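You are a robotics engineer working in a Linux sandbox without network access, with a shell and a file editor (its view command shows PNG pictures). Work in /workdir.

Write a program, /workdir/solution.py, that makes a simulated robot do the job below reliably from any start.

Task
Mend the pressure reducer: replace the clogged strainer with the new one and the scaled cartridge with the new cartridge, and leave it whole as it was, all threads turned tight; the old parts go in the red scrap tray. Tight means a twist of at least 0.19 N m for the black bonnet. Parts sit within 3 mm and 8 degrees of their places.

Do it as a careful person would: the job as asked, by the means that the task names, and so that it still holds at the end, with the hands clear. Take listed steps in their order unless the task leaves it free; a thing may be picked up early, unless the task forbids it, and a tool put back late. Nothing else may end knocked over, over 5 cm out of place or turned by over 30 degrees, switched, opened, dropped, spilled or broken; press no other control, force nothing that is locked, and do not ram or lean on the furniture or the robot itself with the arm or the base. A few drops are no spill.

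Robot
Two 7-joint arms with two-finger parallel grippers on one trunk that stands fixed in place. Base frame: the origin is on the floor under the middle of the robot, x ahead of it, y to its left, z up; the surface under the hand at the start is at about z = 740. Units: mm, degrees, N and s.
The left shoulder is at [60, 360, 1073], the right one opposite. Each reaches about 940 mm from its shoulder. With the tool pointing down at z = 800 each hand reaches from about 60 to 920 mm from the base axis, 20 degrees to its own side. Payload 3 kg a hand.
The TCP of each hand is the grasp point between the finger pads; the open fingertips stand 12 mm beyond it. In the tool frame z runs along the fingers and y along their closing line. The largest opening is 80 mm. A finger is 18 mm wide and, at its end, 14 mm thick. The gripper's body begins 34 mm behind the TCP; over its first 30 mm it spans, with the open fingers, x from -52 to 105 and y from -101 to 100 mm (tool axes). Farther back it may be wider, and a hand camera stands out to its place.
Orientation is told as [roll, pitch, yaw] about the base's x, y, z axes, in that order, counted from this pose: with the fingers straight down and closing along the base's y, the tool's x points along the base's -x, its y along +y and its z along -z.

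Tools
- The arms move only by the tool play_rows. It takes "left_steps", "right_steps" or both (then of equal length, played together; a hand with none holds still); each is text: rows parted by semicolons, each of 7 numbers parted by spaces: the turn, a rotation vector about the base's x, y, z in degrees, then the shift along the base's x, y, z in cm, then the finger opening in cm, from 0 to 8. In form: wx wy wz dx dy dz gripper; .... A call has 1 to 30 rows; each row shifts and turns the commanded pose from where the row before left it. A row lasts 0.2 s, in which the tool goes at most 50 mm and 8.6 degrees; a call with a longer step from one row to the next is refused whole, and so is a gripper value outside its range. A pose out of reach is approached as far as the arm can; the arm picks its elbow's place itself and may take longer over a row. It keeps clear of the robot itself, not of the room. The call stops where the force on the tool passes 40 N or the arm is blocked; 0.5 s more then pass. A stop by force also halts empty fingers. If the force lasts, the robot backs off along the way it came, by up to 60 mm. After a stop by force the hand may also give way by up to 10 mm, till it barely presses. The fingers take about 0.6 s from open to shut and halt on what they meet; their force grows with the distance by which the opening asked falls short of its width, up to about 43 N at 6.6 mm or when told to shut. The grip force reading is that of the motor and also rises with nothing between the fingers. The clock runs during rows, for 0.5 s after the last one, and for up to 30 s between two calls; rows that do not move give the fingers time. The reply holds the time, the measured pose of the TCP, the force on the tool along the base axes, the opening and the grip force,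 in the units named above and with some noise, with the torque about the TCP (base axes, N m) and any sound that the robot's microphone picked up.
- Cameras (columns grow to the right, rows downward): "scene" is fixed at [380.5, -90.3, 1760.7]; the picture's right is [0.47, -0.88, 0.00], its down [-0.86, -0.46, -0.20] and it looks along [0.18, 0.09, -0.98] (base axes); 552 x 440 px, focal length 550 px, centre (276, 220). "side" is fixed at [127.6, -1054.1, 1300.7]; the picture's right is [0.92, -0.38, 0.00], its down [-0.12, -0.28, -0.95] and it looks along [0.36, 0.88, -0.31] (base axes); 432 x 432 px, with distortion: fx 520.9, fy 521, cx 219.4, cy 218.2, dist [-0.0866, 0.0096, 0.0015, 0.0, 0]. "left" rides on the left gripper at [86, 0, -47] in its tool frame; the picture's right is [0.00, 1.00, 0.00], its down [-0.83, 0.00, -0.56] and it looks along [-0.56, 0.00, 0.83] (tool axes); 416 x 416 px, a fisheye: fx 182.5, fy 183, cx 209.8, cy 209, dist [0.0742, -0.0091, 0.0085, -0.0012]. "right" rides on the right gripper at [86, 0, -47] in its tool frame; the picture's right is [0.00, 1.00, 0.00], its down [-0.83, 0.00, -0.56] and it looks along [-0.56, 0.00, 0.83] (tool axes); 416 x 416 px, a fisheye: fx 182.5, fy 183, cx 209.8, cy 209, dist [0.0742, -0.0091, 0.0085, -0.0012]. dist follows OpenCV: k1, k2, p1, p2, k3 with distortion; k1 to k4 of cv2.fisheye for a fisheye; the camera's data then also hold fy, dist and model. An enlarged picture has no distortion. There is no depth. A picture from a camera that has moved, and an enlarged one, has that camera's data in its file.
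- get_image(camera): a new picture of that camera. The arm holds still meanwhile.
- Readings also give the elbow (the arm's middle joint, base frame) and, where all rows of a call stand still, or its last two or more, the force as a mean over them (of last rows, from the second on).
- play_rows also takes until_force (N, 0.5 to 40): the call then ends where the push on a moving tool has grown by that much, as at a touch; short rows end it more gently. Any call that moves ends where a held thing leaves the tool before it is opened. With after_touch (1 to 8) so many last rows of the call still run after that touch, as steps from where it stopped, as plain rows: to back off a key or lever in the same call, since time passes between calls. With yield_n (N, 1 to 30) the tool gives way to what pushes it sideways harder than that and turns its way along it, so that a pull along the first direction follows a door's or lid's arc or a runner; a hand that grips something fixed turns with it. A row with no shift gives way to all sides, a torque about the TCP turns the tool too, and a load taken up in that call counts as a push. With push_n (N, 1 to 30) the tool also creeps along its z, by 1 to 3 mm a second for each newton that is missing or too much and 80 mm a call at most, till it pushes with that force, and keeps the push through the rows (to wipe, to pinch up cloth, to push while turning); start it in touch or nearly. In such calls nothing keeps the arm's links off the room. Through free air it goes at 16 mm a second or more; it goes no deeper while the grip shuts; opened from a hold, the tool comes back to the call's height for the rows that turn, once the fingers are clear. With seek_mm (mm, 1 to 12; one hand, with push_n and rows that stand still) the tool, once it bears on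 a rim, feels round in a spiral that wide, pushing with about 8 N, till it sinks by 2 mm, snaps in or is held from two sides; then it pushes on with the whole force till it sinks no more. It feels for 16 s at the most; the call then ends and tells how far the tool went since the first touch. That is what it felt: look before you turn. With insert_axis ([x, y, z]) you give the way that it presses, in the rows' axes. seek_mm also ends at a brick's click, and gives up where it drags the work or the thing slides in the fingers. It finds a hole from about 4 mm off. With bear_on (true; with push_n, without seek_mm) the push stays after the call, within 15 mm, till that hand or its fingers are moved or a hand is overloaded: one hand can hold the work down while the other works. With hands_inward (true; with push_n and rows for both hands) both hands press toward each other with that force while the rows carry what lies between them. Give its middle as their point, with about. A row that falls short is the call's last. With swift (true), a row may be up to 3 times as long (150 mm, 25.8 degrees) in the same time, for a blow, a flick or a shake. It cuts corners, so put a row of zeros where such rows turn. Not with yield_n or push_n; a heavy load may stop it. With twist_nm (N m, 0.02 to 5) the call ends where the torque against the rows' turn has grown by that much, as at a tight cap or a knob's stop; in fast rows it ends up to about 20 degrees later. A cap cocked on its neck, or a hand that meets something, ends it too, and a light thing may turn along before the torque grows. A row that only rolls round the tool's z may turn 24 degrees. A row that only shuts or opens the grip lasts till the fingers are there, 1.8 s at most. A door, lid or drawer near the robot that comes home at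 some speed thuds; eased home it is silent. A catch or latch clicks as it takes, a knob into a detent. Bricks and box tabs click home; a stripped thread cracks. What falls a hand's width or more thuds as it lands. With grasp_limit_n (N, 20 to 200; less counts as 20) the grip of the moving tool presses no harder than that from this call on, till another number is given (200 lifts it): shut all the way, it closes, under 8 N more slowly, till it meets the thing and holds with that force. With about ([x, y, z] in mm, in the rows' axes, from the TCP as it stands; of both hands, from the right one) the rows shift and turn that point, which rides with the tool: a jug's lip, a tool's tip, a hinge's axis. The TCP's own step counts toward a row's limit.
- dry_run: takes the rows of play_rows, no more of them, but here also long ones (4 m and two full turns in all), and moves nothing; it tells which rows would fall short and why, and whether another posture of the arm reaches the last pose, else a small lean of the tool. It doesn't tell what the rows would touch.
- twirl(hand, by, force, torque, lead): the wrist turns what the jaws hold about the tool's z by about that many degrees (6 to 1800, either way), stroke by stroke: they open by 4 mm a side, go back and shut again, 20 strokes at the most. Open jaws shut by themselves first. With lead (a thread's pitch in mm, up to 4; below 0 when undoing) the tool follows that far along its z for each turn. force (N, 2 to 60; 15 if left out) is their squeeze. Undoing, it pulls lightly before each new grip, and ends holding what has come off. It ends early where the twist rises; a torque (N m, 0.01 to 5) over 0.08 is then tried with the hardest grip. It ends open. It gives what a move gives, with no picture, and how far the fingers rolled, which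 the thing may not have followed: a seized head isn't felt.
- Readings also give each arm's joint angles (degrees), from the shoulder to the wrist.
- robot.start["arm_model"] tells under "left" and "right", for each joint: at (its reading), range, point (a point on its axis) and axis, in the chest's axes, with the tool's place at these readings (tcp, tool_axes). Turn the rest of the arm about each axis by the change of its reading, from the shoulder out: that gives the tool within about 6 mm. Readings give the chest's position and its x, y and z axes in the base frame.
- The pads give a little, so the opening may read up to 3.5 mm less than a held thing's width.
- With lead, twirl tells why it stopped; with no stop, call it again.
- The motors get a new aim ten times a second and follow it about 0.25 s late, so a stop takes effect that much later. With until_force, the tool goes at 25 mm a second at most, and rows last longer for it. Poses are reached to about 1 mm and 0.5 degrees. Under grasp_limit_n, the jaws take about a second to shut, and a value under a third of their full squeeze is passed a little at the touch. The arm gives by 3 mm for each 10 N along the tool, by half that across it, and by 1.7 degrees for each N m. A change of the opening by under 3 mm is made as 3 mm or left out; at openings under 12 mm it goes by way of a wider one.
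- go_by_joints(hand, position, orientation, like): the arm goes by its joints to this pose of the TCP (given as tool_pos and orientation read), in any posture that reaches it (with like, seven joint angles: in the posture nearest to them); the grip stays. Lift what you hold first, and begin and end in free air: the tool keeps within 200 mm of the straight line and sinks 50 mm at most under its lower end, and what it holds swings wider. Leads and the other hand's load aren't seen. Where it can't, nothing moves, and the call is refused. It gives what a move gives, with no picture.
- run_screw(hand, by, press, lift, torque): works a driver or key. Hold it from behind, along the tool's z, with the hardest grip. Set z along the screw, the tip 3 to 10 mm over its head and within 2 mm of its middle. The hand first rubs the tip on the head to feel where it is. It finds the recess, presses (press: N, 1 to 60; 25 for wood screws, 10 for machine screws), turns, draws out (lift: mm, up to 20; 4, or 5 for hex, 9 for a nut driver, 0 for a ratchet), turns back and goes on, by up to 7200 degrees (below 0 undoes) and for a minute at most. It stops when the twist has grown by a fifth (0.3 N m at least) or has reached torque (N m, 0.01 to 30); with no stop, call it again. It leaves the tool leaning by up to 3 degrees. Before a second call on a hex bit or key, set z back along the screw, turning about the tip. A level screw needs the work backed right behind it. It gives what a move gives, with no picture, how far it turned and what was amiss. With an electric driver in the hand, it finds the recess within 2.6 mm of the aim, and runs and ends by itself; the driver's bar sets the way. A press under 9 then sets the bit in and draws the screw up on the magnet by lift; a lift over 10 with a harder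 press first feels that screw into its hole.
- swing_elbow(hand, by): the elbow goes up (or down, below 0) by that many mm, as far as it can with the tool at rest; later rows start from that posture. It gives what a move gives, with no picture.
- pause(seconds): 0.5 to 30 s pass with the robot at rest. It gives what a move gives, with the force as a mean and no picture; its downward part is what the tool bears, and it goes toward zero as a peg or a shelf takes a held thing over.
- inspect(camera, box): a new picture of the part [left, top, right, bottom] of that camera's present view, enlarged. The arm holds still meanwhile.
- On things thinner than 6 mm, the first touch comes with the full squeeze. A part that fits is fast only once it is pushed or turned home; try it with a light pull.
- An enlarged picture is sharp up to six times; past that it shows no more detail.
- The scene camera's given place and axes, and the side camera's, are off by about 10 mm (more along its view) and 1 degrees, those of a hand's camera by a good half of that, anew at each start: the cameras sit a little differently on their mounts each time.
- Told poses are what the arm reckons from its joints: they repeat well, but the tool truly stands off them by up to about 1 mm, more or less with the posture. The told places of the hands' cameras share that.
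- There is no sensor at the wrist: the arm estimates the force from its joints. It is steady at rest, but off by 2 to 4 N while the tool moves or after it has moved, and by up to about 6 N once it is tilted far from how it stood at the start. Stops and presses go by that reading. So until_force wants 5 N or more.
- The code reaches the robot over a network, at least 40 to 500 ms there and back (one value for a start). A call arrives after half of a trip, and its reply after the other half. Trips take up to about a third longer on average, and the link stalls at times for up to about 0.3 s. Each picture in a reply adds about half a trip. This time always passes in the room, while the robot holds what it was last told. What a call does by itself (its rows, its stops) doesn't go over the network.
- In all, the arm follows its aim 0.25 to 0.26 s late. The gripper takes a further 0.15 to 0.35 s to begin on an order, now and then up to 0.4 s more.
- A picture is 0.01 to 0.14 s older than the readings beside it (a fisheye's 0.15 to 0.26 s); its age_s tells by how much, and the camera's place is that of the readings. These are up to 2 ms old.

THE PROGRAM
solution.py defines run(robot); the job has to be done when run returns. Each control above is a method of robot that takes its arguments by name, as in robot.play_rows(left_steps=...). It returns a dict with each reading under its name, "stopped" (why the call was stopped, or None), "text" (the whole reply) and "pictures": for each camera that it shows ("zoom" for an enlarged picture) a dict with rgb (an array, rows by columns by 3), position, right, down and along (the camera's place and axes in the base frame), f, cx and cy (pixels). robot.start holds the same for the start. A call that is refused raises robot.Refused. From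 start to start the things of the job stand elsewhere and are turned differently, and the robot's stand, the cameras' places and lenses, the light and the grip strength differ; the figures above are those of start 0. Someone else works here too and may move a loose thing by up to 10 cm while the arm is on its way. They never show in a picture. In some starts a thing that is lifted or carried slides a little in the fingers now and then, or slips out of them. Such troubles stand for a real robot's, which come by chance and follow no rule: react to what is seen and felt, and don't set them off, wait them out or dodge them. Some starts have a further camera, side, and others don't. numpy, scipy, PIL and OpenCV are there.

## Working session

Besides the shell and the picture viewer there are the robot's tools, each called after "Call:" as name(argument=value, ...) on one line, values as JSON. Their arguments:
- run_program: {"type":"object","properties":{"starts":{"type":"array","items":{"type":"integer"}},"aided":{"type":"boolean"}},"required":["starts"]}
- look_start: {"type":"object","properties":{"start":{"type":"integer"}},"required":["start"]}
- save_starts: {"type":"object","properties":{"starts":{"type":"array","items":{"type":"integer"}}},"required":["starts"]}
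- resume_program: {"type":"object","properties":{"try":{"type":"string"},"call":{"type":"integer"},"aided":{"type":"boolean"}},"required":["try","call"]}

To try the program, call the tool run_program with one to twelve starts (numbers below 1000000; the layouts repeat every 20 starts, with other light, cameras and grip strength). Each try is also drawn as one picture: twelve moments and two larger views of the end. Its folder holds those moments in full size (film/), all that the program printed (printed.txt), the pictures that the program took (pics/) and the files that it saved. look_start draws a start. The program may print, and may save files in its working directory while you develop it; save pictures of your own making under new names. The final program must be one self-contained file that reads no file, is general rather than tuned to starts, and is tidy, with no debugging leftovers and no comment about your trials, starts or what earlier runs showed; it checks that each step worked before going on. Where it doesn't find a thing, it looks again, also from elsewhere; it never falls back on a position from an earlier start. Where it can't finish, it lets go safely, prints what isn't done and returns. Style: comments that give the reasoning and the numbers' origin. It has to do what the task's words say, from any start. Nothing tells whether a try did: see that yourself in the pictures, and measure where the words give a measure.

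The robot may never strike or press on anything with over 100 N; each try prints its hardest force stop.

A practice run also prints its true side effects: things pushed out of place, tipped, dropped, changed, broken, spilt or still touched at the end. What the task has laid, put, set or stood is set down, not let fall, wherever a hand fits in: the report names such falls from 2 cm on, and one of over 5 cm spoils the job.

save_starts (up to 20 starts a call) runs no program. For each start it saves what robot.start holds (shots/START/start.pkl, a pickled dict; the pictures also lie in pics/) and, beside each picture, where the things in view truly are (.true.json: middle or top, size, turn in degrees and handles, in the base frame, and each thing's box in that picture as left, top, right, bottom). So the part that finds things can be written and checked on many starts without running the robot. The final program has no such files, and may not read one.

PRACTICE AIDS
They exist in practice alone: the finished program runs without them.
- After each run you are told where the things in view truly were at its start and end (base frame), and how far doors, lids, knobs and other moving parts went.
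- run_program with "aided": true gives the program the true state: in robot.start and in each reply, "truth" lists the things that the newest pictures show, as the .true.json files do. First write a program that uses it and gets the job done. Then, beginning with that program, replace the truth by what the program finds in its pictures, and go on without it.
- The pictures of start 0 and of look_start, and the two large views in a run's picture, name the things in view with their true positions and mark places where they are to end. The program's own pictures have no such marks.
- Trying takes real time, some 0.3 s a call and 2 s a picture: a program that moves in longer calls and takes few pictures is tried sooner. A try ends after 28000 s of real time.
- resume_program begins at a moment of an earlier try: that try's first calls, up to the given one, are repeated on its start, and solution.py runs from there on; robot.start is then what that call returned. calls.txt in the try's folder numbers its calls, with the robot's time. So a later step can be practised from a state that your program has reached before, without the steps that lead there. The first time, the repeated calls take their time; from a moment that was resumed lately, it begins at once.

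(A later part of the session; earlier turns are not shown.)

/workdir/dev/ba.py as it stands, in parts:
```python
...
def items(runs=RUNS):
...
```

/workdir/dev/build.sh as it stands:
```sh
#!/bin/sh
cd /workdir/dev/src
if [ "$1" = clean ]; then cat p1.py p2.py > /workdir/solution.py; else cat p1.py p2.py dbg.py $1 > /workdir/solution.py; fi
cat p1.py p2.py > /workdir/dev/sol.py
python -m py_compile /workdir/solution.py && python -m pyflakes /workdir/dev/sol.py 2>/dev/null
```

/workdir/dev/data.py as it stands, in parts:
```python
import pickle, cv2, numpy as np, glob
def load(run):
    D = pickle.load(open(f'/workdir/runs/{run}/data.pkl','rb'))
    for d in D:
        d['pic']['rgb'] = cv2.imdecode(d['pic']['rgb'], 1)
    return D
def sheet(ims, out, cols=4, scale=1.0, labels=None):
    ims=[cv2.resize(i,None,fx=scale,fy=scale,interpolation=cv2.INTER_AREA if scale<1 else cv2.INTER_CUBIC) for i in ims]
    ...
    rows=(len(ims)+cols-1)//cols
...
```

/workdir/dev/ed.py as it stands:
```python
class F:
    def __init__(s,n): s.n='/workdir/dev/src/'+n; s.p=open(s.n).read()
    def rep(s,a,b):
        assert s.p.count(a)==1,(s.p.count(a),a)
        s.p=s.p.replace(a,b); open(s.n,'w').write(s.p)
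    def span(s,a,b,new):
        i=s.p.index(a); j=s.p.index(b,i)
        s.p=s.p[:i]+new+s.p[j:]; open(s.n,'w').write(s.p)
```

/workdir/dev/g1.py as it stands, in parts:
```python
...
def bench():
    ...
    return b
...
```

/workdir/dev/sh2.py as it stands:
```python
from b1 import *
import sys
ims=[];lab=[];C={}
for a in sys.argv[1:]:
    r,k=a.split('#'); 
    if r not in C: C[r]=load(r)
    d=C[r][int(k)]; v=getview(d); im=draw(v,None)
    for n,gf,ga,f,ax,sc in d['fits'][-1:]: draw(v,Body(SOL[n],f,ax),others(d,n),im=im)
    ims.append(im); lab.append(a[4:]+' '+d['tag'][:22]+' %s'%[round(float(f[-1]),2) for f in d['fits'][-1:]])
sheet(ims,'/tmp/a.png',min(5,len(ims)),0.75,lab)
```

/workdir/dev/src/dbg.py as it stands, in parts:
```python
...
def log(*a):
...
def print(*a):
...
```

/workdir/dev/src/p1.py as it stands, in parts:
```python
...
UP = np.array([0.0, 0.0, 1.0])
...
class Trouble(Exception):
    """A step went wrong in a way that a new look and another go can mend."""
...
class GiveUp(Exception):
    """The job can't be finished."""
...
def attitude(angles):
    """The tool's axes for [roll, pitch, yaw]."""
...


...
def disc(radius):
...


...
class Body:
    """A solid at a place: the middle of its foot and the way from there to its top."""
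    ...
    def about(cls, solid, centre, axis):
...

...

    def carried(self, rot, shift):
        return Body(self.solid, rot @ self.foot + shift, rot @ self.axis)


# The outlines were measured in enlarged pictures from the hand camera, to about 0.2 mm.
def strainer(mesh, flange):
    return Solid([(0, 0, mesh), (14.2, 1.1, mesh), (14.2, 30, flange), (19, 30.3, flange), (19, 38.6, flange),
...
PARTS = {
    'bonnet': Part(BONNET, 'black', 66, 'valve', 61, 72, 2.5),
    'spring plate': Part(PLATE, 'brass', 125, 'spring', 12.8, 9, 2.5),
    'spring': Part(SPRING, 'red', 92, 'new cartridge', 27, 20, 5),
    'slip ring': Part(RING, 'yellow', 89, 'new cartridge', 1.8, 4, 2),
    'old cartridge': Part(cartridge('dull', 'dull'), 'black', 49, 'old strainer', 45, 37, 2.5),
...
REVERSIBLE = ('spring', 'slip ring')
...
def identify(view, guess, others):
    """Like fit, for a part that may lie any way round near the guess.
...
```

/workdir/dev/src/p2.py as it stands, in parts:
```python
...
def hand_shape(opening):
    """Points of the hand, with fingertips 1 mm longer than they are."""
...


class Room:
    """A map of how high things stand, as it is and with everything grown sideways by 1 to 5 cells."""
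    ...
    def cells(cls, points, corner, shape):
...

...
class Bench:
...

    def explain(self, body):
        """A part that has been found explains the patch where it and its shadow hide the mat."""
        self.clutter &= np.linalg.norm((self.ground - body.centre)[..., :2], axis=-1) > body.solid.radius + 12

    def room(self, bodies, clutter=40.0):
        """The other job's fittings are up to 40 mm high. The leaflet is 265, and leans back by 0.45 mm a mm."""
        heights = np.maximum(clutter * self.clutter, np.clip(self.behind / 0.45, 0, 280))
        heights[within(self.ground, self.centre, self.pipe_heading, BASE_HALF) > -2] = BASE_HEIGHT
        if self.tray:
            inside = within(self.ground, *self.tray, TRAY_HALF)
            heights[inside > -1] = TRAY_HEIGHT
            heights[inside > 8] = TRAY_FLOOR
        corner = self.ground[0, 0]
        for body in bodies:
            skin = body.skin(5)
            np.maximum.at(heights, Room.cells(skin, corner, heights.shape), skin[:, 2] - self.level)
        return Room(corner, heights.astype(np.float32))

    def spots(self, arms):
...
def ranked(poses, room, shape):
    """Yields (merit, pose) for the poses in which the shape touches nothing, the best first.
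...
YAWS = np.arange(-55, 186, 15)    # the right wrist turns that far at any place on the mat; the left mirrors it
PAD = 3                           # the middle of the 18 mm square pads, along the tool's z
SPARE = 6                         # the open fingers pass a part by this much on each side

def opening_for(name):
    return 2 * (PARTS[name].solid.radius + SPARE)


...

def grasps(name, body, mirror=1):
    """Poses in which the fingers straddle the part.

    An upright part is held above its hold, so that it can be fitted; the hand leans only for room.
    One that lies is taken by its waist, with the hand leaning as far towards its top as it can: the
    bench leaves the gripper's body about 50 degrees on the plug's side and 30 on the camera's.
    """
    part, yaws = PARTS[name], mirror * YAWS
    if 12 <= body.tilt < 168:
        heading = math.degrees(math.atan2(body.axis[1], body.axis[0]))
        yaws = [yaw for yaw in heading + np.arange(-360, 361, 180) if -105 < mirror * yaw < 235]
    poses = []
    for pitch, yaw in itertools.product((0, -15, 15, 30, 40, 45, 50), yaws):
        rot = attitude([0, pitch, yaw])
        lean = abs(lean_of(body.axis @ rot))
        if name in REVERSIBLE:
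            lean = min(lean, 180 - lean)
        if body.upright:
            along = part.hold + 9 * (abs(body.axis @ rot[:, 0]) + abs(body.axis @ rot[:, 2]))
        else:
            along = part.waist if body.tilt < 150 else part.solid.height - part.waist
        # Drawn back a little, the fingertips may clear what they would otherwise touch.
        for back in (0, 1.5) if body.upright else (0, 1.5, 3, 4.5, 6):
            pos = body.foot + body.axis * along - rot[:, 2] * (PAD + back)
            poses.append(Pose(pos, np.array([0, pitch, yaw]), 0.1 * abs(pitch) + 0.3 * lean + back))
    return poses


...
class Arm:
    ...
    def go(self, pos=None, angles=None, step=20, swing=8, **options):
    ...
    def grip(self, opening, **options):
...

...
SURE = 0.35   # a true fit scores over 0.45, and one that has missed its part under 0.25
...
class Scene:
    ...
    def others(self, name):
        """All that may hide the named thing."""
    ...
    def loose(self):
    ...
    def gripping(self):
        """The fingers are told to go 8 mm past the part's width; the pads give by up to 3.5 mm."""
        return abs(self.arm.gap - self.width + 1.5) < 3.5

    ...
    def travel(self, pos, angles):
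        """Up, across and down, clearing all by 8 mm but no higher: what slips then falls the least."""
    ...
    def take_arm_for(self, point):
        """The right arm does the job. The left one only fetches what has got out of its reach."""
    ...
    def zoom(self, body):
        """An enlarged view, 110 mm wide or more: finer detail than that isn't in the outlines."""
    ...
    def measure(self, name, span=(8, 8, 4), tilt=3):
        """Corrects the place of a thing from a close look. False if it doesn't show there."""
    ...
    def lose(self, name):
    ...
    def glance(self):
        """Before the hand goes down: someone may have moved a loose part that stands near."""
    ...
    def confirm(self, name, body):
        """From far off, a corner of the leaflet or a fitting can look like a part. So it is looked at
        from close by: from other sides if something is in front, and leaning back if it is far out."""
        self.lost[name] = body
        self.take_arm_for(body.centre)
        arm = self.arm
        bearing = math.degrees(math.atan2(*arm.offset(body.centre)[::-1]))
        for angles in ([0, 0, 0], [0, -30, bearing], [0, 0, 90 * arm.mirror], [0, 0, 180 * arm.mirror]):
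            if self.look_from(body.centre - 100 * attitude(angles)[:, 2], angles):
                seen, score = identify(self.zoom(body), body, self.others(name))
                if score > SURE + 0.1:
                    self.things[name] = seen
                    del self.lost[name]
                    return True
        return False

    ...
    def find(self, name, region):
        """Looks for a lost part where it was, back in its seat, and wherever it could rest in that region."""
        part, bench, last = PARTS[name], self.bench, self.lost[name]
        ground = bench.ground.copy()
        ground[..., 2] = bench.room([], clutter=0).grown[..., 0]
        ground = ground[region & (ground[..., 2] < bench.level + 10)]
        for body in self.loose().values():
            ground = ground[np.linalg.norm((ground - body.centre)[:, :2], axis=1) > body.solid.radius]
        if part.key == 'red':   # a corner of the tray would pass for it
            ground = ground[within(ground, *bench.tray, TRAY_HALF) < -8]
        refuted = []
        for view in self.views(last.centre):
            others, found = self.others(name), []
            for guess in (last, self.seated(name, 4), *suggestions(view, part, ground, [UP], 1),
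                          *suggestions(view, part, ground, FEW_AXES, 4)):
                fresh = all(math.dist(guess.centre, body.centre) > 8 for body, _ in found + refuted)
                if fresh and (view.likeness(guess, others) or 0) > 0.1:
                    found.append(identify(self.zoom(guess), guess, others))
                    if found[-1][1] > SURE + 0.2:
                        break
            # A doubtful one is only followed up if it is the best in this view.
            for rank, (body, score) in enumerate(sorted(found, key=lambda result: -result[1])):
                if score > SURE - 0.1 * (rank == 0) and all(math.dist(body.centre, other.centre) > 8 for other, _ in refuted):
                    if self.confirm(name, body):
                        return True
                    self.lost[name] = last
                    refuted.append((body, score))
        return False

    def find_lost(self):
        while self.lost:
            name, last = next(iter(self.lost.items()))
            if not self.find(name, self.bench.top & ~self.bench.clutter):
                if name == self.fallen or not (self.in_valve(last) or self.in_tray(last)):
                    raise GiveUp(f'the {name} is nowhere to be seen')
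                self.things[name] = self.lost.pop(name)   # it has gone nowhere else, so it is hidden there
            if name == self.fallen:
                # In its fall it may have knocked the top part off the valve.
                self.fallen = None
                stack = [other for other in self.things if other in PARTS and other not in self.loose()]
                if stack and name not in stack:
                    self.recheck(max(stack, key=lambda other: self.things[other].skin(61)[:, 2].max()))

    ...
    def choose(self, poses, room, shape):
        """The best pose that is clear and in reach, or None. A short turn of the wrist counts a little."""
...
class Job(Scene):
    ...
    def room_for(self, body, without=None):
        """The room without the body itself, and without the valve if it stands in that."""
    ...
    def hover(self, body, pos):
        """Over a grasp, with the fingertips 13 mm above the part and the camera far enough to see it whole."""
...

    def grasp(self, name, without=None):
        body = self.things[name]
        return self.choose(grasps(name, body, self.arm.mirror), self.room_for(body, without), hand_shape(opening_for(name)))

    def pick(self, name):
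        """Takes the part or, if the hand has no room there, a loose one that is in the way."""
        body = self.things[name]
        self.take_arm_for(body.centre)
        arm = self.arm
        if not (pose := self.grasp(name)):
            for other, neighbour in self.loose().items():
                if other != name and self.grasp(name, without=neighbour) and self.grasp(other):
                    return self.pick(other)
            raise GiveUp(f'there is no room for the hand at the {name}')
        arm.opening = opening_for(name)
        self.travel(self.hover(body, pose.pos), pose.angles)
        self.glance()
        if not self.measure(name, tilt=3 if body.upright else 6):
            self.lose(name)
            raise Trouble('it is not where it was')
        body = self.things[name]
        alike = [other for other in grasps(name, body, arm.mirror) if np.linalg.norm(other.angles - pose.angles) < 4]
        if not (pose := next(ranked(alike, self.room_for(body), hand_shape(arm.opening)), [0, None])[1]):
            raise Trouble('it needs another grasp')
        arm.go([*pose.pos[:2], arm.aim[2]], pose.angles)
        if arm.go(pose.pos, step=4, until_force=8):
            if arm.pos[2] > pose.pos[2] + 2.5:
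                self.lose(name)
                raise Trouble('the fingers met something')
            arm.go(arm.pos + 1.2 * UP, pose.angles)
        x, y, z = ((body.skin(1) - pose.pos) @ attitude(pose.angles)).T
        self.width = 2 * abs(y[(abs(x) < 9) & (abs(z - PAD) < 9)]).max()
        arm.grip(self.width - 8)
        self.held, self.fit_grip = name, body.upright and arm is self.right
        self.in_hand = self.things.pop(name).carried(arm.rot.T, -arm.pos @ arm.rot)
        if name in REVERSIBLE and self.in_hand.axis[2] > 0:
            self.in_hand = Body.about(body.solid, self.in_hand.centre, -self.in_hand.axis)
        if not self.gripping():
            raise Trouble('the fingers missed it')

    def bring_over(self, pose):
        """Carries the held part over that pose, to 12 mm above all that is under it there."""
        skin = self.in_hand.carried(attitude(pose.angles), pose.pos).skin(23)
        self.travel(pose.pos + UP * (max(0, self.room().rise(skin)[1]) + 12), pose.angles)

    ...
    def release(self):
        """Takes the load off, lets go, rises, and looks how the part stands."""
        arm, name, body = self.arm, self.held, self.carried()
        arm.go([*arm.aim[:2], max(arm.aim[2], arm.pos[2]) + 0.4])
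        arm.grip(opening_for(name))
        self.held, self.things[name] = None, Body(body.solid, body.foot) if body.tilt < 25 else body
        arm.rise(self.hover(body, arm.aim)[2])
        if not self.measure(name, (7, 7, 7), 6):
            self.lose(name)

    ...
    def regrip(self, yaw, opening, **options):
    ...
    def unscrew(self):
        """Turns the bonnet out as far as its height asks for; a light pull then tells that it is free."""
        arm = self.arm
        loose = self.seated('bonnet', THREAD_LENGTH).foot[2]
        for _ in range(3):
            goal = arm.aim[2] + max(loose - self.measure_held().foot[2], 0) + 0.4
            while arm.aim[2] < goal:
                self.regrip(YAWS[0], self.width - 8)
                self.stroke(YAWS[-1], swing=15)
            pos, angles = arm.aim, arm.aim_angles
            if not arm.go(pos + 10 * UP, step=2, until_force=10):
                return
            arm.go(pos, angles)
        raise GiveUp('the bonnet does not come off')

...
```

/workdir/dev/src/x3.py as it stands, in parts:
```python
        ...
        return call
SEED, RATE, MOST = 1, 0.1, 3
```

```bash
cd /workdir && for f in runs/0{13,16,21,22,23}_*/log.txt; do grep -H -A3 'Trouble: stopped.*held thing' $f | grep -v idn | cut -c1-170 | head -3; done
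```

```text
runs/021_start17/log.txt: 566.5 PRINT Trouble: stopped in row 9 (right hand): the held thing left the tool
runs/021_start17/log.txt- 566.5 RECOVER BONNET [630.2 -35.  912.6] [ 0.1 -0.1 49.9] 28.1
runs/021_start17/log.txt- 572.1 FIND BONNET [630.1 -34.9 942.4] [ 0.1  0.  49.9] 48.0
runs/021_start3/log.txt: 492.8 PRINT Trouble: stopped in row 11 (right hand): the held thing left the tool
runs/021_start3/log.txt- 492.8 RECOVER SPRING PLATE [535.8 110.1 883.5] [ -0.1   0.1 125. ] 6.4
runs/021_start3/log.txt- 498.1 FIND SPRING PLATE [535.9 109.4 913.3] [ -0.1   0.1 125. ] 26.5
runs/023_start13/log.txt: 535.9 PRINT Trouble: stopped in row 13 (right hand): the held thing left the tool
runs/023_start13/log.txt- 535.9 RECOVER SPRING PLATE r [ 662.2 -228.7  901.2] [  0.2  -0.1 -24.8] 6.7
runs/023_start13/log.txt- 541.5 FIND SPRING PLATE r [ 662.1 -228.7  931.2] [  0.2  -0.1 -24.8] 26.7
```

```bash
cd /workdir/dev && python sh2.py 023_start6#93 023_start6#95 023_start6#96 023_start13#138 023_start13#141 && python maps.py 023_start6 2>&1 | tail -2; cat maps.py
```

```text
import sys,pickle,numpy as np,cv2
from data import sheet
ims=[];lab=[]
for r in sys.argv[1:]:
    b=pickle.load(open(f'/workdir/runs/{r}/bench.pkl','rb'))
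    h=b['heights']-b['centre'][2]
    im=cv2.applyColorMap(np.clip(h*2,0,255).astype(np.uint8),cv2.COLORMAP_TURBO)[:,:,::-1].copy()
    im[b['bare']&(h<=0)]=(40,140,40)
    ims.append(im[::-1,::-1].copy()); lab.append(r)
sheet(ims,'/tmp/a.png',4,1.7,lab)
```

View /workdir/runs/023_start6/film.png

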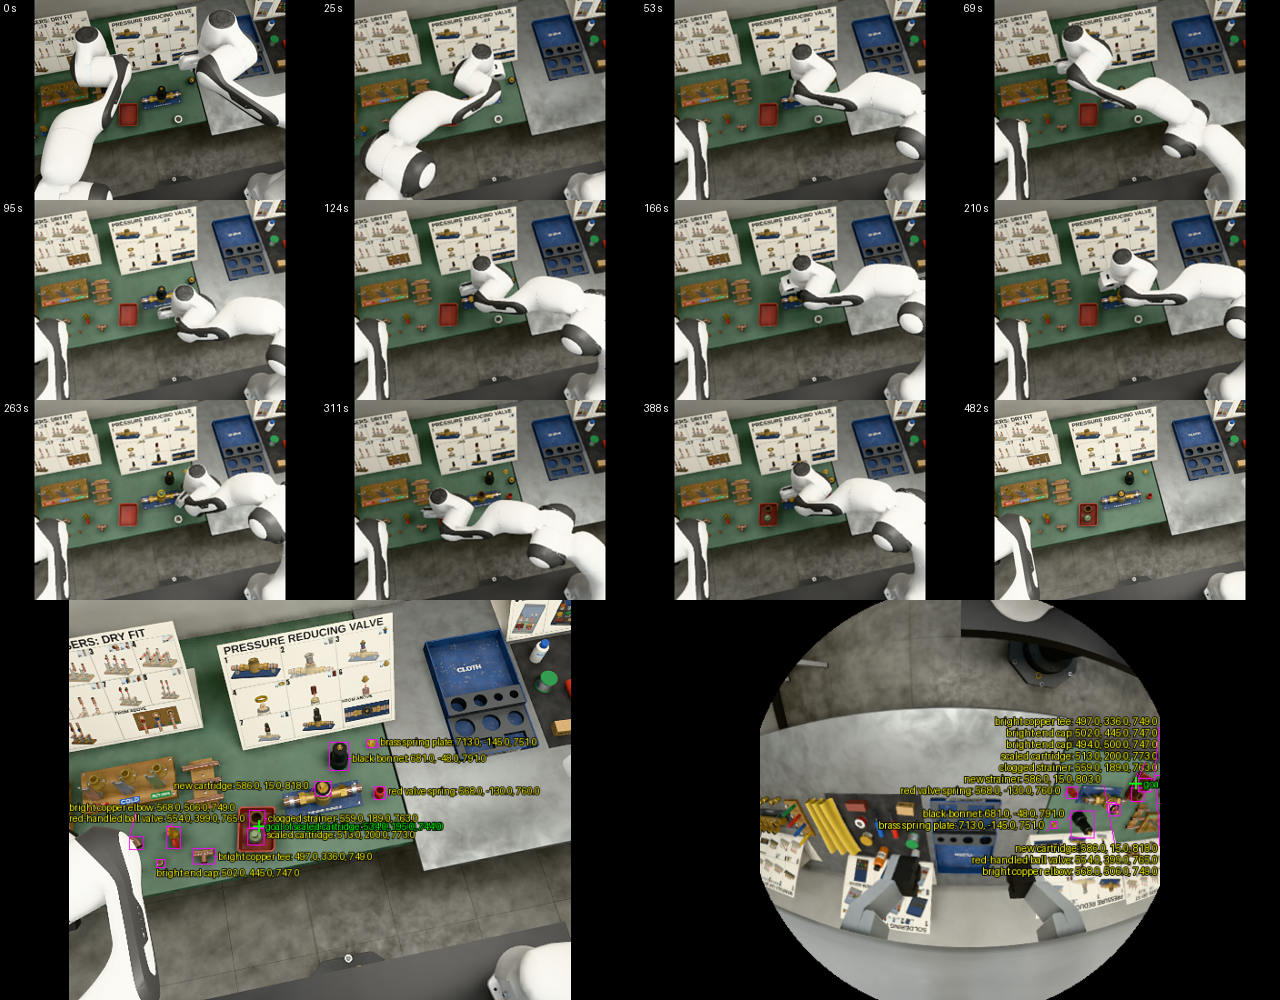

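```bash
cd /workdir/dev && python sh2.py 023_start6#93 023_start6#95 023_start6#96 023_start13#138 023_start13#141
```

```text
(no output)
```

View /tmp/a.png

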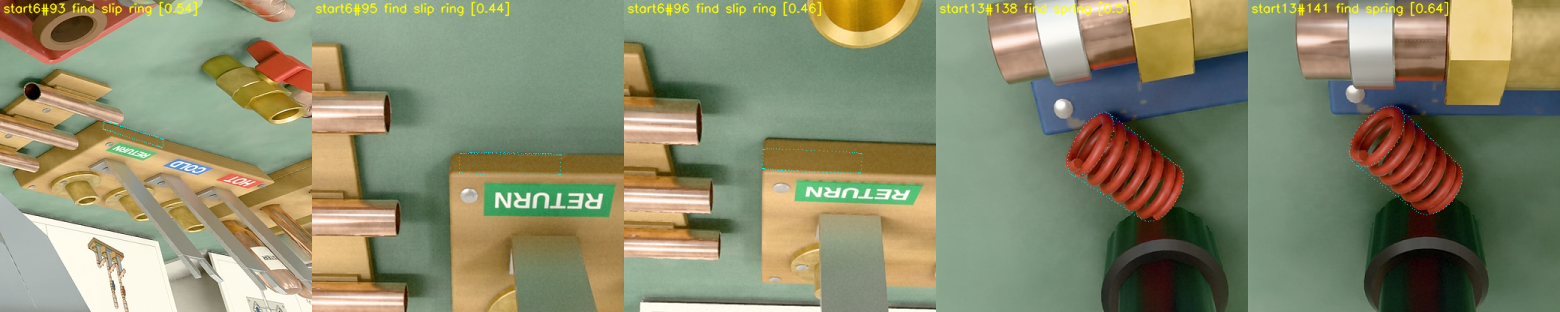

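```bash
cd /workdir/dev && cat > c3.py <<'EOF'
import sys,glob,re,collections,numpy as np
T=collections.defaultdict(list);Fa=collections.defaultdict(list)
for pat in sys.argv[1:]:
  for f in glob.glob('/workdir/runs/%s_*/log.txt'%pat):
    inc=False
    for l in open(f):
        if ' confirm ' in l: inc=True
        elif re.search(r'found|PICK|FIND',l): inc=False
        m=re.search(r'idn #(\d+) (.*) sc (\S+) .* err \[(.*)\] (\S+)',l)
        if inc and m:
            e=np.linalg.norm(np.array(m[4].split(),float)); k=m[2]+(' up' if float(m[5])<12 else ' lying')
            (T if e<12 else Fa)[k].append(float(m[3]))
for k in sorted(set(T)|set(Fa)): print(k,'true',sorted(T[k])[:8],len(T[k]),'false',sorted(Fa[k])[::-1][:6])
EOF
python c3.py 02[1-9]; cat b1.py | head -60; cat b2.py
```

```text
bonnet up true [0.54] 1 false []
new cartridge up true [0.68, 0.68, 0.68, 0.69, 0.71, 0.72, 0.73, 0.74] 10 false []
new strainer up true [0.68, 0.68, 0.69, 0.69, 0.7, 0.71, 0.73] 7 false []
old cartridge up true [0.57, 0.61, 0.64, 0.64] 4 false []
old strainer up true [0.6, 0.64, 0.65] 3 false []
slip ring up true [0.82, 0.82] 2 false [0.46, 0.44]
spring lying true [0.64] 1 false []
spring plate lying true [0.58, 0.62, 0.62] 3 false []
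spring plate up true [0.64] 1 false []
spring up true [0.73, 0.74, 0.79, 0.84] 4 false []
from show import *
import glob,os
TN = {'bonnet': 'black bonnet', 'spring': 'red valve spring', 'spring plate': 'brass spring plate', 'slip ring': 'yellow slip ring',
      'old cartridge': 'scaled cartridge', 'old strainer': 'clogged strainer', 'new strainer': 'new strainer', 'new cartridge': 'new cartridge'}
def shots(pat=('019_*','020_*','021_*')):
    out=[]
    for p in pat:
      for r in sorted(glob.glob('/workdir/runs/'+p)):
        r=os.path.basename(r); D=load(r)
        for k,d in enumerate(D):
            if d['tag'].startswith('shot') and d['pic'].get('model')!='fisheye' and D[k-1]['tag']==d['tag']:
                n=d['tag'][5:]; d['id']='%s#%d'%(r,k); d['name']=n; d['wide']=D[k-1]; d['run']=r; out.append(d)
    return out
if __name__=='__main__':
    S=shots(); print(len(S))
    import collections
    print(collections.Counter((d['name'],d['truth'][TN[d['name']]]['tilt']) for d in S[::4]))
    ims=[];lab=[]
    for d in S[2::4]:
        t=d['truth'][TN[d['name']]]
        if t['tilt']>5: ims.append(draw(getview(d),None)); lab.append('%s %s %s'%(d['id'][4:],t['tilt'],t['yaw']))
    d=load('020_start15')[16]; ims.append(draw(getview(d),None)); lab.append('false')
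    sheet(ims,'/tmp/a.png',8,0.5,lab)
from b1 import *
import time, sol, sys
from multiprocessing import Pool
def oth(d,n):
    o=[b for b in others(d,n) if np.linalg.norm((b.centre-d['things']['valve'][0])[:2])<10]
    return o
def one(k):
    d=S[k]; n=d['name']; t=d['truth'][TN[n]]; part=PARTS[n]; v=getview(d)
    rng=np.random.default_rng(k)
    c=np.array(t['centre'],float)
    if c[2]<700: return None
    ax=FEW_AXES[rng.integers(len(FEW_AXES))]
    g=Body.about(part.solid,np.array([*(c[:2]+rng.normal(0,4,2)),740.5+part.solid.rest(ax)]),ax)
    t0=time.process_time()
    b,sc=sol.identify(v,g,oth(d,n))
    cs=colour_scores(v,part.solid,b.centre[None],b.axis)[0]
    tl=min(abs(b.tilt-t['tilt']),abs(180-b.tilt-t['tilt'])) if n in REVERSIBLE else abs(b.tilt-t['tilt'])
    return d['id'],n,t['tilt'],round(b.tilt),round(float(sc),2),round(float(cs),2),(b.centre-c).round(1),tl,time.process_time()-t0,int(np.linalg.norm(v.eye-c))
if __name__=='__main__':
    S=shots()
    with Pool(2) as p: R=[r for r in p.map(one,range(len(S))) if r]
    bad=[r for r in R if r[7]>8 or np.linalg.norm(r[6][:2])>4.5 or r[4]<0.45]
    for r in bad: print(*r[:7],r[9])
    print(len(bad),len(R),'cpu',np.mean([r[8] for r in R]))
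    for n in PARTS:
        g=[r for r in R if r[1]==n and not any(r is b for b in bad)]
        if g: print(n,len(g),'score',np.percentile([r[4] for r in g],[0,50,100]),'col',np.percentile([r[5] for r in g],[0,50,100]))
```

```bash
cd /workdir/dev && cp src/p1.py p1_v3.py && cp src/p2.py p2_v3.py && python - <<'EOF'
from ed import F
f=F('p1.py')
f.rep('''    def carried(self, rot, shift):
        return Body(self.solid, rot @ self.foot + shift, rot @ self.axis)
''','''    def carried(self, rot, shift):
        return Body(self.solid, rot @ self.foot + shift, rot @ self.axis)

    def reversed(self):
        return Body.about(self.solid, self.centre, -self.axis)
''')
f=F('p2.py')
f.rep('''def opening_for(name):
    return 2 * (PARTS[name].solid.radius + SPARE)
''','''def opening_for(name, skew=0):
    """What lets the 18 mm wide fingers pass the part, with their closing line that far off square."""
    return min(80, 2 * (PARTS[name].solid.radius + SPARE + 9 * math.sin(math.radians(skew))) / math.cos(math.radians(skew)))
''')
f.rep("def grasps(name, body, mirror=1):","def grasps(name, body, mirror=1, skew=0):")
f.rep('''        yaws = [yaw for yaw in heading + np.arange(-360, 361, 180) if -105 < mirror * yaw < 235]
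''','''        yaws = [heading + half + off for half in range(-360, 361, 180) for off in {-skew, skew}]
        yaws = [yaw for yaw in yaws if -105 < mirror * yaw < 235]
''')
f.rep('''        """The fingers are told to go 8 mm past the part's width; the pads give by up to 3.5 mm."""
''','''        """Whether the shut fingers stand at the part's width. The pads give by up to 3.5 mm."""
''')
f.rep('''                    self.things[name] = seen
''','''                    self.things[name] = seen.reversed() if name in REVERSIBLE and seen.tilt > 90 else seen
''')
f.rep('''                if score > SURE - 0.1 * (rank == 0) and all(math.dist(body.centre, other.centre) > 8 for other, _ in refuted):
''','''                fresh = all(math.dist(body.centre, other.centre) > 8 for other, _ in refuted)
                if fresh and score > SURE - 0.1 * (rank == 0) and region[bench.cell(body.centre)]:
''')
f.rep('''    def explain(self, body):''','''    def cell(self, points):
        return Room.cells(points, self.ground[0, 0], self.ground.shape)

    def explain(self, body):''')
f.rep('''        corner = self.ground[0, 0]
        for body in bodies:
            skin = body.skin(5)
            np.maximum.at(heights, Room.cells(skin, corner, heights.shape), skin[:, 2] - self.level)
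        return Room(corner, heights.astype(np.float32))
''','''        for body in bodies:
            skin = body.skin(5)
            np.maximum.at(heights, self.cell(skin), skin[:, 2] - self.level)
        return Room(self.ground[0, 0], heights.astype(np.float32))
''')
f.rep("self.find(name, self.bench.top & ~self.bench.clutter)","self.find(name, self.bench.top & ~ndimage.binary_dilation(self.bench.clutter, disc(2)))")
f.span('''    def grasp(self, name, without=None):''','''    def bring_over(self, pose):''','''    def grasp(self, name, without=None):
        """A pose for taking the part and its skew, or None. One that lies close to something may have
        to be taken askew; that does for getting it into the open."""
        body = self.things[name]
        room = self.room_for(body, without)
        for skew in (0,) if body.upright else (0, 25, 45):
            if pose := self.choose(grasps(name, body, self.arm.mirror, skew), room, hand_shape(opening_for(name, skew))):
                return pose, skew
        return None

    def pick(self, name):
        """Takes the part or, if the hand has no room there, a loose one that is in the way."""
        body = self.things[name]
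        self.take_arm_for(body.centre)
        if not (grasp := self.grasp(name)):
            for other, neighbour in self.loose().items():
                if other != name and self.grasp(name, without=neighbour) and self.grasp(other):
                    return self.pick(other)
            raise GiveUp(f'there is no room for the hand at the {name}')
        arm, (pose, skew) = self.arm, grasp
        arm.opening = opening_for(name, skew)
        self.travel(self.hover(body, pose.pos), pose.angles)
        self.glance()
        if not self.measure(name, tilt=3 if body.upright else 6):
            self.lose(name)
            raise Trouble('it is not where it was')
        body = self.things[name]
        alike = [other for other in grasps(name, body, arm.mirror, skew) if np.linalg.norm(other.angles - pose.angles) < 8]
        if not (pose := next(ranked(alike, self.room_for(body), hand_shape(arm.opening)), [0, None])[1]):
            raise Trouble('it needs another grasp')
        arm.go([*pose.pos[:2], arm.aim[2]], pose.angles)
        if arm.go(pose.pos, step=4, until_force=8):
            if arm.pos[2] > pose.pos[2] + 2.5:
                self.lose(name)
                raise Trouble('the fingers met something')
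            arm.go(arm.pos + 1.2 * UP, pose.angles)
        x, y, z = ((body.skin(1) - pose.pos) @ attitude(pose.angles)).T
        self.width = 2 * abs(y[(abs(x) < 9) & (abs(z - PAD) < 9)]).max(initial=0)
        arm.grip(0)
        self.held, self.fit_grip = name, self.things.pop(name).upright and arm is self.right
        if not body.upright and arm.gap > 8:
            # The jaws may have turned or tipped it.
            self.width, (body, _) = arm.gap + 1.5, identify(self.zoom(body), body, self.others(name))
        self.in_hand = body.carried(arm.rot.T, -arm.pos @ arm.rot)
        if name in REVERSIBLE and self.in_hand.axis[2] > 0:
            self.in_hand = self.in_hand.reversed()
        if not self.gripping():
            raise Trouble('the fingers missed it')

''')
f.rep("        arm.grip(opening_for(name))\n        self.held, self.things","        arm.grip(min(80, max(opening_for(name), arm.gap + 2 * SPARE)))\n        self.held, self.things")
f.rep("self.regrip(YAWS[0], self.width - 8)","self.regrip(YAWS[0], 0)")
EOF
sed -i 's/SEED, RATE, MOST = 1, 0.1, 3/SEED, RATE, MOST = 1, 0.1, 3/' src/x3.py; ./build.sh x3.py; grep -n "max(self.arm.opening, self.arm.gap)\|arm.opening" src/p2.py
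```

```text
324:        arm, room, shape = self.arm, self.room(), self.shape(max(self.arm.opening, self.arm.gap))
367:        shape = self.shape(self.arm.opening) @ attitude(angles).T
539:        arm.opening = 20
541:        if pose := self.choose(poses, self.room(), hand_shape(arm.opening) + 8 * UP):
679:        arm.opening = opening_for(name, skew)
687:        if not (pose := next(ranked(alike, self.room_for(body), hand_shape(arm.opening)), [0, None])[1]):
869:            arm.grip(min(80, max(arm.opening, arm.gap + 20)))
```

```bash
cd /workdir/dev && python - <<'EOF'
from ed import F
f=F('p2.py')
f.rep('''        if not body.upright and arm.gap > 8:
            # The jaws may have turned or tipped it.
''','''        if skew and arm.gap > 8:
            # The jaws have turned it some of the way.
''')
EOF
./build.sh x3.py
```

```text
(no output)
```

Call:
run_program(starts=[1,11,13,2,5,7,9,10], aided=true)

```text
start 1: the program ran to its end; ended at 1111 s after 720 calls; force stops 0; side effects: none; picture: runs/024_start1/film.png
truly, at the start (base frame, mm): new strainer middle [481.0, -183.0, 759.0], turned 10.0 degrees; new cartridge middle [585.0, -136.0, 769.0], turned -48.0 degrees; black bonnet middle [485.0, -35.0, 857.0], turned -90.0 degrees; scrap top [421.0, 160.0, 744.0], turned -109.0 degrees; long cut tube middle [542.0, 260.0, 754.0], turned 0.0 degrees; red scrap tray middle [421.0, 160.0, 754.0], turned -109.0 degrees; long cut tube middle [590.0, 260.0, 754.0], turned 0.0 degrees; long cut tube middle [638.0, 260.0, 754.0], turned 0.0 degrees; red-handled ball valve middle [454.0, 349.0, 765.0], turned -84.0 degrees
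truly, at the end (base frame, mm): new strainer middle [484.0, -35.0, 803.0], turned 8.0 degrees; new cartridge middle [484.0, -34.0, 818.0], turned -50.0 degrees; black bonnet middle [485.0, -35.0, 857.0], turned 92.0 degrees; clogged strainer middle [446.0, 152.0, 763.0], turned -15.0 degrees; scaled cartridge middle [397.0, 167.0, 773.0], turned -105.0 degrees; scrap top [421.0, 160.0, 744.0], turned -109.0 degrees; red scrap tray middle [421.0, 160.0, 754.0], turned -109.0 degrees; long cut tube middle [542.0, 260.0, 754.0], turned 0.0 degrees; bright copper tee middle [397.0, 286.0, 749.0], turned 175.0 degrees; long cut tube middle [590.0, 260.0, 754.0], turned 0.0 degrees; red-handled ball valve middle [454.0, 349.0, 765.0], turned -84.0 degrees; long cut tube middle [638.0, 260.0, 754.0], turned 0.0 degrees; bright end cap middle [402.0, 395.0, 747.0], turned 90.0 degrees; blue-handled ball valve middle [434.0, 562.0, 765.0], turned -98.0 degrees; bright end cap middle [400.0, 505.0, 747.0], turned 90.0 degrees; bright end cap middle [394.0, 450.0, 747.0], turned 90.0 degrees
Trouble: the held thing left the tool
Trouble: the held thing left the tool
Trouble: the held thing left the tool
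Trouble: it is not where it was
Trouble: it is not where it was
Done.

start 11: the program ran to its end; ended at 807 s after 529 calls; force stops 0; side effects: none; picture: runs/024_start11/film.png
truly, at the start (base frame, mm): new strainer middle [693.0, 26.0, 759.0], turned -14.0 degrees; new cartridge middle [679.0, -174.0, 769.0], turned 154.0 degrees; black bonnet middle [535.0, -85.0, 857.0], turned -90.0 degrees; scrap top [481.0, 118.0, 744.0], turned -98.0 degrees; red-handled ball valve middle [504.0, 299.0, 765.0], turned -84.0 degrees; long cut tube middle [592.0, 210.0, 754.0], turned 0.0 degrees; bright copper tee middle [447.0, 236.0, 749.0], turned 175.0 degrees; long cut tube middle [640.0, 210.0, 754.0], turned 0.0 degrees; red scrap tray middle [481.0, 118.0, 754.0], turned -98.0 degrees; bright end cap middle [452.0, 345.0, 747.0], turned 90.0 degrees; long cut tube middle [688.0, 210.0, 754.0], turned 0.0 degrees; bright copper elbow middle [518.0, 406.0, 749.0], turned 155.0 degrees; bright end cap middle [444.0, 400.0, 747.0], turned 90.0 degrees
truly, at the end (base frame, mm): new strainer middle [535.0, -84.0, 803.0], turned -16.0 degrees; new cartridge middle [535.0, -84.0, 818.0], turned 149.0 degrees; black bonnet middle [535.0, -85.0, 857.0], turned 93.0 degrees; clogged strainer middle [506.0, 115.0, 763.0], turned -89.0 degrees; scaled cartridge middle [459.0, 121.0, 773.0], turned -90.0 degrees; scrap top [481.0, 118.0, 744.0], turned -98.0 degrees; red scrap tray middle [481.0, 118.0, 754.0], turned -98.0 degrees; long cut tube middle [592.0, 210.0, 754.0], turned 0.0 degrees; bright copper tee middle [447.0, 236.0, 749.0], turned 175.0 degrees; long cut tube middle [640.0, 210.0, 754.0], turned 0.0 degrees; red-handled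 ball valve middle [504.0, 299.0, 765.0], turned -84.0 degrees; long cut tube middle [688.0, 210.0, 754.0], turned 0.0 degrees; bright end cap middle [452.0, 345.0, 747.0], turned 90.0 degrees; blue-handled ball valve middle [484.0, 512.0, 765.0], turned -98.0 degrees; bright end cap middle [450.0, 455.0, 747.0], turned 90.0 degrees; bright end cap middle [444.0, 400.0, 747.0], turned 90.0 degrees
Trouble: the held thing left the tool
Trouble: the tray has been moved
Trouble: the held thing left the tool
Trouble: the held thing left the tool
Done.

start 13: the program ran to its end; ended at 767 s after 459 calls; force stops 0; side effects: none; picture: runs/024_start13/film.png
truly, at the start (base frame, mm): new strainer middle [442.0, -42.0, 759.0], turned -111.0 degrees; new cartridge middle [616.0, 20.0, 769.0], turned 67.0 degrees; black bonnet middle [535.0, -85.0, 857.0], turned -90.0 degrees; scrap top [473.0, 123.0, 744.0], turned -71.0 degrees; red-handled ball valve middle [504.0, 299.0, 765.0], turned -84.0 degrees; long cut tube middle [592.0, 210.0, 754.0], turned 0.0 degrees; red scrap tray middle [473.0, 123.0, 754.0], turned -71.0 degrees; bright copper tee middle [447.0, 236.0, 749.0], turned 175.0 degrees; long cut tube middle [640.0, 210.0, 754.0], turned 0.0 degrees; long cut tube middle [688.0, 210.0, 754.0], turned 0.0 degrees; bright end cap middle [452.0, 345.0, 747.0], turned 90.0 degrees
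truly, at the end (base frame, mm): new strainer middle [536.0, -85.0, 803.0], turned -111.0 degrees; new cartridge middle [535.0, -86.0, 818.0], turned 67.0 degrees; black bonnet middle [535.0, -85.0, 857.0], turned 92.0 degrees; clogged strainer middle [450.0, 116.0, 763.0], turned -90.0 degrees; scaled cartridge middle [496.0, 133.0, 773.0], turned -60.0 degrees; scrap top [473.0, 123.0, 744.0], turned -71.0 degrees; red scrap tray middle [473.0, 123.0, 754.0], turned -71.0 degrees; bright copper tee middle [447.0, 236.0, 749.0], turned 175.0 degrees; long cut tube middle [592.0, 210.0, 754.0], turned 0.0 degrees; red-handled ball valve middle [504.0, 299.0, 765.0], turned -84.0 degrees; long cut tube middle [640.0, 210.0, 754.0], turned 0.0 degrees; bright end cap middle [452.0, 345.0, 747.0], turned 90.0 degrees; long cut tube middle [688.0, 210.0, 754.0], turned 0.0 degrees; blue-handled ball valve middle [484.0, 512.0, 765.0], turned -98.0 degrees; bright end cap middle [450.0, 455.0, 747.0], turned 90.0 degrees; bright end cap middle [444.0, 400.0, 747.0], turned 90.0 degrees
Trouble: the slip ring may have been moved
Done.

start 2: the program ran to its end; ended at 610 s after 324 calls; force stops 0; side effects: pv strainer old on the floor; pv strainer old was dropped, not set down; picture: runs/024_start2/film.png
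truly, at the start (base frame, mm): new strainer middle [450.0, -10.0, 759.0], turned 8.0 degrees; new cartridge middle [617.0, -148.0, 769.0], turned 52.0 degrees; black bonnet middle [535.0, -35.0, 857.0], turned -90.0 degrees; scrap top [464.0, 152.0, 744.0], turned -99.0 degrees; red scrap tray middle [464.0, 152.0, 754.0], turned -99.0 degrees; bright copper tee middle [447.0, 286.0, 749.0], turned 175.0 degrees; red-handled ball valve middle [504.0, 349.0, 765.0], turned -84.0 degrees; long cut tube middle [592.0, 260.0, 754.0], turned 0.0 degrees
truly, at the end (base frame, mm): new strainer middle [450.0, -19.0, 759.0], turned -17.0 degrees; new cartridge middle [617.0, -148.0, 769.0], turned 52.0 degrees; yellow slip ring middle [647.0, 61.0, 744.0], turned -90.0 degrees; red valve spring middle [661.0, -194.0, 760.0], turned -179.0 degrees; brass spring plate middle [583.0, -194.0, 751.0], turned 150.0 degrees; black bonnet middle [632.0, -83.0, 791.0], turned -86.0 degrees; scaled cartridge middle [444.0, 156.0, 773.0], turned -90.0 degrees; scrap top [465.0, 152.0, 744.0], turned -99.0 degrees; blue-handled ball valve middle [484.0, 562.0, 765.0], turned -98.0 degrees; bright end cap middle [444.0, 450.0, 747.0], turned 90.0 degrees; bright end cap middle [450.0, 505.0, 747.0], turned 90.0 degrees; pressure reducer leaflet middle [828.0, -24.0, 873.0], turned -96.0 degrees; bright end cap middle [452.0, 395.0, 747.0], turned 90.0 degrees; bright copper elbow middle [517.0, 456.0, 749.0], turned 155.0 degrees; red-handled ball valve middle [504.0, 349.0, 765.0], turned -84.0 degrees; medium cut tube middle [558.0, 622.0, 778.0], turned 90.0 degrees
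Trouble: the held thing left the tool
Trouble: the fingers missed it
Stopped: the old strainer is nowhere to be seen. Not done: scrap the old strainer, fit the new strainer, fit the new cartridge, fit the slip ring, fit the spring, fit the spring plate, fit the bonnet, tighten the bonnet

start 5: the program ran to its end; ended at 563 s after 314 calls; force stops 0; side effects: none; picture: runs/024_start5/film.png
truly, at the start (base frame, mm): new strainer middle [583.0, -110.0, 759.0], turned 55.0 degrees; new cartridge middle [654.0, -17.0, 769.0], turned 164.0 degrees; black bonnet middle [485.0, -35.0, 857.0], turned -90.0 degrees; scrap top [554.0, 120.0, 744.0], turned -108.0 degrees; long cut tube middle [542.0, 260.0, 754.0], turned 0.0 degrees; red scrap tray middle [554.0, 120.0, 754.0], turned -108.0 degrees; long cut tube middle [590.0, 260.0, 754.0], turned 0.0 degrees; long cut tube middle [638.0, 260.0, 754.0], turned 0.0 degrees; red-handled ball valve middle [454.0, 349.0, 765.0], turned -84.0 degrees; bright copper tee middle [397.0, 286.0, 749.0], turned 175.0 degrees
truly, at the end (base frame, mm): new strainer middle [485.0, -35.0, 803.0], turned 50.0 degrees; new cartridge middle [534.0, -13.0, 757.0], turned 152.0 degrees; yellow slip ring middle [437.0, -194.0, 744.0], turned 30.0 degrees; red valve spring middle [579.0, -36.0, 760.0], turned 167.0 degrees; brass spring plate middle [581.0, -180.0, 751.0], turned -155.0 degrees; black bonnet middle [661.0, -130.0, 791.0], turned -147.0 degrees; clogged strainer middle [532.0, 126.0, 763.0], turned -165.0 degrees; scaled cartridge middle [577.0, 111.0, 773.0], turned -90.0 degrees; scrap top [554.0, 120.0, 744.0], turned -108.0 degrees; red scrap tray middle [554.0, 120.0, 754.0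], turned -108.0 degrees; blue-handled ball valve middle [434.0, 562.0, 765.0], turned -98.0 degrees; bright end cap middle [400.0, 505.0, 747.0], turned 90.0 degrees; bright end cap middle [394.0, 450.0, 747.0], turned 90.0 degrees; bright copper elbow middle [467.0, 456.0, 749.0], turned 155.0 degrees; bright end cap middle [402.0, 395.0, 747.0], turned 90.0 degrees; red-handled ball valve middle [454.0, 349.0, 765.0], turned -84.0 degrees
Trouble: the held thing left the tool
Trouble: the held thing left the tool
Stopped: there is no room for the hand at the new cartridge. Not done: fit the new cartridge, fit the slip ring, fit the spring, fit the spring plate, fit the bonnet, tighten the bonnet

start 7: the program ran to its end; ended at 765 s after 494 calls; force stops 0; side effects: none; picture: runs/024_start7/film.png
truly, at the start (base frame, mm): new strainer middle [438.0, -47.0, 759.0], turned -24.0 degrees; new cartridge middle [447.0, -185.0, 769.0], turned 124.0 degrees; black bonnet middle [535.0, -135.0, 857.0], turned -90.0 degrees; scrap top [691.0, -121.0, 744.0], turned -10.0 degrees; long cut tube middle [592.0, 160.0, 754.0], turned 0.0 degrees; long cut tube middle [640.0, 160.0, 754.0], turned 0.0 degrees; long cut tube middle [688.0, 160.0, 754.0], turned 0.0 degrees; red-handled ball valve middle [504.0, 249.0, 765.0], turned -84.0 degrees; bright copper tee middle [447.0, 186.0, 749.0], turned 175.0 degrees
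truly, at the end (base frame, mm): new strainer middle [535.0, -134.0, 803.0], turned -26.0 degrees; new cartridge middle [535.0, -134.0, 818.0], turned 124.0 degrees; black bonnet middle [535.0, -135.0, 857.0], turned 92.0 degrees; clogged strainer middle [687.0, -146.0, 763.0], turned -90.0 degrees; scaled cartridge middle [696.0, -100.0, 773.0], turned -90.0 degrees; scrap top [691.0, -121.0, 744.0], turned -10.0 degrees; red scrap tray middle [691.0, -121.0, 754.0], turned -10.0 degrees; pressure reducer leaflet middle [911.0, -125.0, 873.0], turned -79.0 degrees; blue-handled ball valve middle [484.0, 462.0, 765.0], turned -98.0 degrees; medium cut tube middle [558.0, 522.0, 778.0], turned 90.0 degrees; bright copper tee middle [457.0, 534.0, 749.0], turned -172.0 degrees; bright end cap middle [450.0, 405.0, 747.0], turned 90.0 degrees; long cut tube middle [688.0, 160.0, 754.0], turned 0.0 degrees; long cut tube middle [640.0, 160.0, 754.0], turned 0.0 degrees; bright end cap middle [444.0, 350.0, 747.0], turned 90.0 degrees; long cut tube middle [592.0, 160.0, 754.0], turned 0.0 degrees
Trouble: the held thing left the tool
Trouble: the held thing left the tool
Trouble: it needs another grasp
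Trouble: it needs another grasp
Done.

start 9: the program ran to its end; ended at 727 s after 505 calls; force stops 0; side effects: none; picture: runs/024_start9/film.png
truly, at the start (base frame, mm): new strainer middle [586.0, 120.0, 759.0], turned -27.0 degrees; new cartridge middle [369.0, -102.0, 769.0], turned 83.0 degrees; black bonnet middle [485.0, 65.0, 857.0], turned -90.0 degrees; scrap top [482.0, 239.0, 744.0], turned -97.0 degrees; long cut tube middle [542.0, 360.0, 754.0], turned 0.0 degrees; long cut tube middle [590.0, 360.0, 754.0], turned 0.0 degrees; long cut tube middle [638.0, 360.0, 754.0], turned 0.0 degrees; red-handled ball valve middle [454.0, 449.0, 765.0], turned -84.0 degrees; red scrap tray middle [482.0, 239.0, 754.0], turned -97.0 degrees; bright copper tee middle [397.0, 386.0, 749.0], turned 175.0 degrees; pressure reducer leaflet middle [759.0, 46.0, 873.0], turned -95.0 degrees
truly, at the end (base frame, mm): new strainer middle [485.0, 64.0, 803.0], turned -27.0 degrees; new cartridge middle [484.0, 64.0, 818.0], turned 83.0 degrees; yellow slip ring middle [484.0, 63.0, 833.0], turned -136.0 degrees; red valve spring middle [554.0, -100.0, 752.0], turned -142.0 degrees; brass spring plate middle [386.0, -66.0, 751.0], turned -9.0 degrees; black bonnet middle [580.0, -15.0, 791.0], turned -131.0 degrees; clogged strainer middle [506.0, 234.0, 763.0], turned -89.0 degrees; scaled cartridge middle [459.0, 241.0, 773.0], turned -89.0 degrees; scrap top [482.0, 239.0, 744.0], turned -97.0 degrees; red scrap tray middle [482.0, 239.0, 754.0], turned -97.0 degrees; long cut tube middle [542.0, 360.0, 754.0], turned 0.0 degrees; bright copper tee middle [397.0, 386.0, 749.0], turned 175.0 degrees; long cut tube middle [590.0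, 360.0, 754.0], turned 0.0 degrees; red-handled ball valve middle [454.0, 449.0, 765.0], turned -84.0 degrees; long cut tube middle [638.0, 360.0, 754.0], turned 0.0 degrees; pressure reducer leaflet middle [759.0, 46.0, 873.0], turned -95.0 degrees
Trouble: the held thing left the tool
Trouble: the held thing left the tool
Trouble: the held thing left the tool
Trouble: it is not where it was
Stopped: there is no room for the hand at the spring. Not done: fit the spring, fit the spring plate, fit the bonnet, tighten the bonnet

start 10: the program ran to its end; ended at 1361 s after 730 calls; force stops 0; side effects: none; picture: runs/024_start10/film.png
truly, at the start (base frame, mm): new strainer middle [660.0, -15.0, 759.0], turned 33.0 degrees; new cartridge middle [672.0, 65.0, 769.0], turned -63.0 degrees; black bonnet middle [535.0, 15.0, 857.0], turned -90.0 degrees; scrap top [469.0, 217.0, 744.0], turned -86.0 degrees; red-handled ball valve middle [504.0, 399.0, 765.0], turned -84.0 degrees; long cut tube middle [592.0, 310.0, 754.0], turned 0.0 degrees; long cut tube middle [640.0, 310.0, 754.0], turned 0.0 degrees; long cut tube middle [688.0, 310.0, 754.0], turned 0.0 degrees; bright copper tee middle [447.0, 336.0, 749.0], turned 175.0 degrees; bright end cap middle [452.0, 445.0, 747.0], turned 90.0 degrees; bright copper elbow middle [517.0, 506.0, 749.0], turned 155.0 degrees; red scrap tray middle [469.0, 217.0, 754.0], turned -86.0 degrees; bright end cap middle [444.0, 500.0, 747.0], turned 90.0 degrees
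truly, at the end (base frame, mm): new strainer middle [535.0, 16.0, 803.0], turned 32.0 degrees; new cartridge middle [535.0, 17.0, 818.0], turned 24.0 degrees; black bonnet middle [535.0, 15.0, 857.0], turned -86.0 degrees; clogged strainer middle [493.0, 218.0, 763.0], turned -91.0 degrees; scaled cartridge middle [446.0, 217.0, 773.0], turned -90.0 degrees; scrap top [469.0, 217.0, 744.0], turned -86.0 degrees; red scrap tray middle [469.0, 217.0, 754.0], turned -86.0 degrees; long cut tube middle [592.0, 310.0, 754.0], turned 0.0 degrees; bright copper tee middle [447.0, 336.0, 749.0], turned 175.0 degrees; red-handled ball valve middle [504.0, 399.0, 765.0], turned -84.0 degrees; long cut tube middle [640.0, 310.0, 754.0], turned 0.0 degrees; long cut tube middle [688.0, 310.0, 754.0], turned 0.0 degrees; bright end cap middle [452.0, 445.0, 747.0], turned 90.0 degrees; bright end cap middle [444.0, 500.0, 747.0], turned 90.0 degrees; bright copper elbow middle [517.0, 506.0, 749.0], turned 155.0 degrees; bright end cap middle [450.0, 555.0, 747.0], turned 90.0 degrees
Trouble: the new strainer may have been moved
Trouble: the held thing left the tool
Trouble: the spring may have been moved
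Trouble: stopped in row 5 (right hand): the held thing left the tool
Trouble: the held thing left the tool
Trouble: the held thing left the tool
Trouble: it needs another grasp
Done.
```

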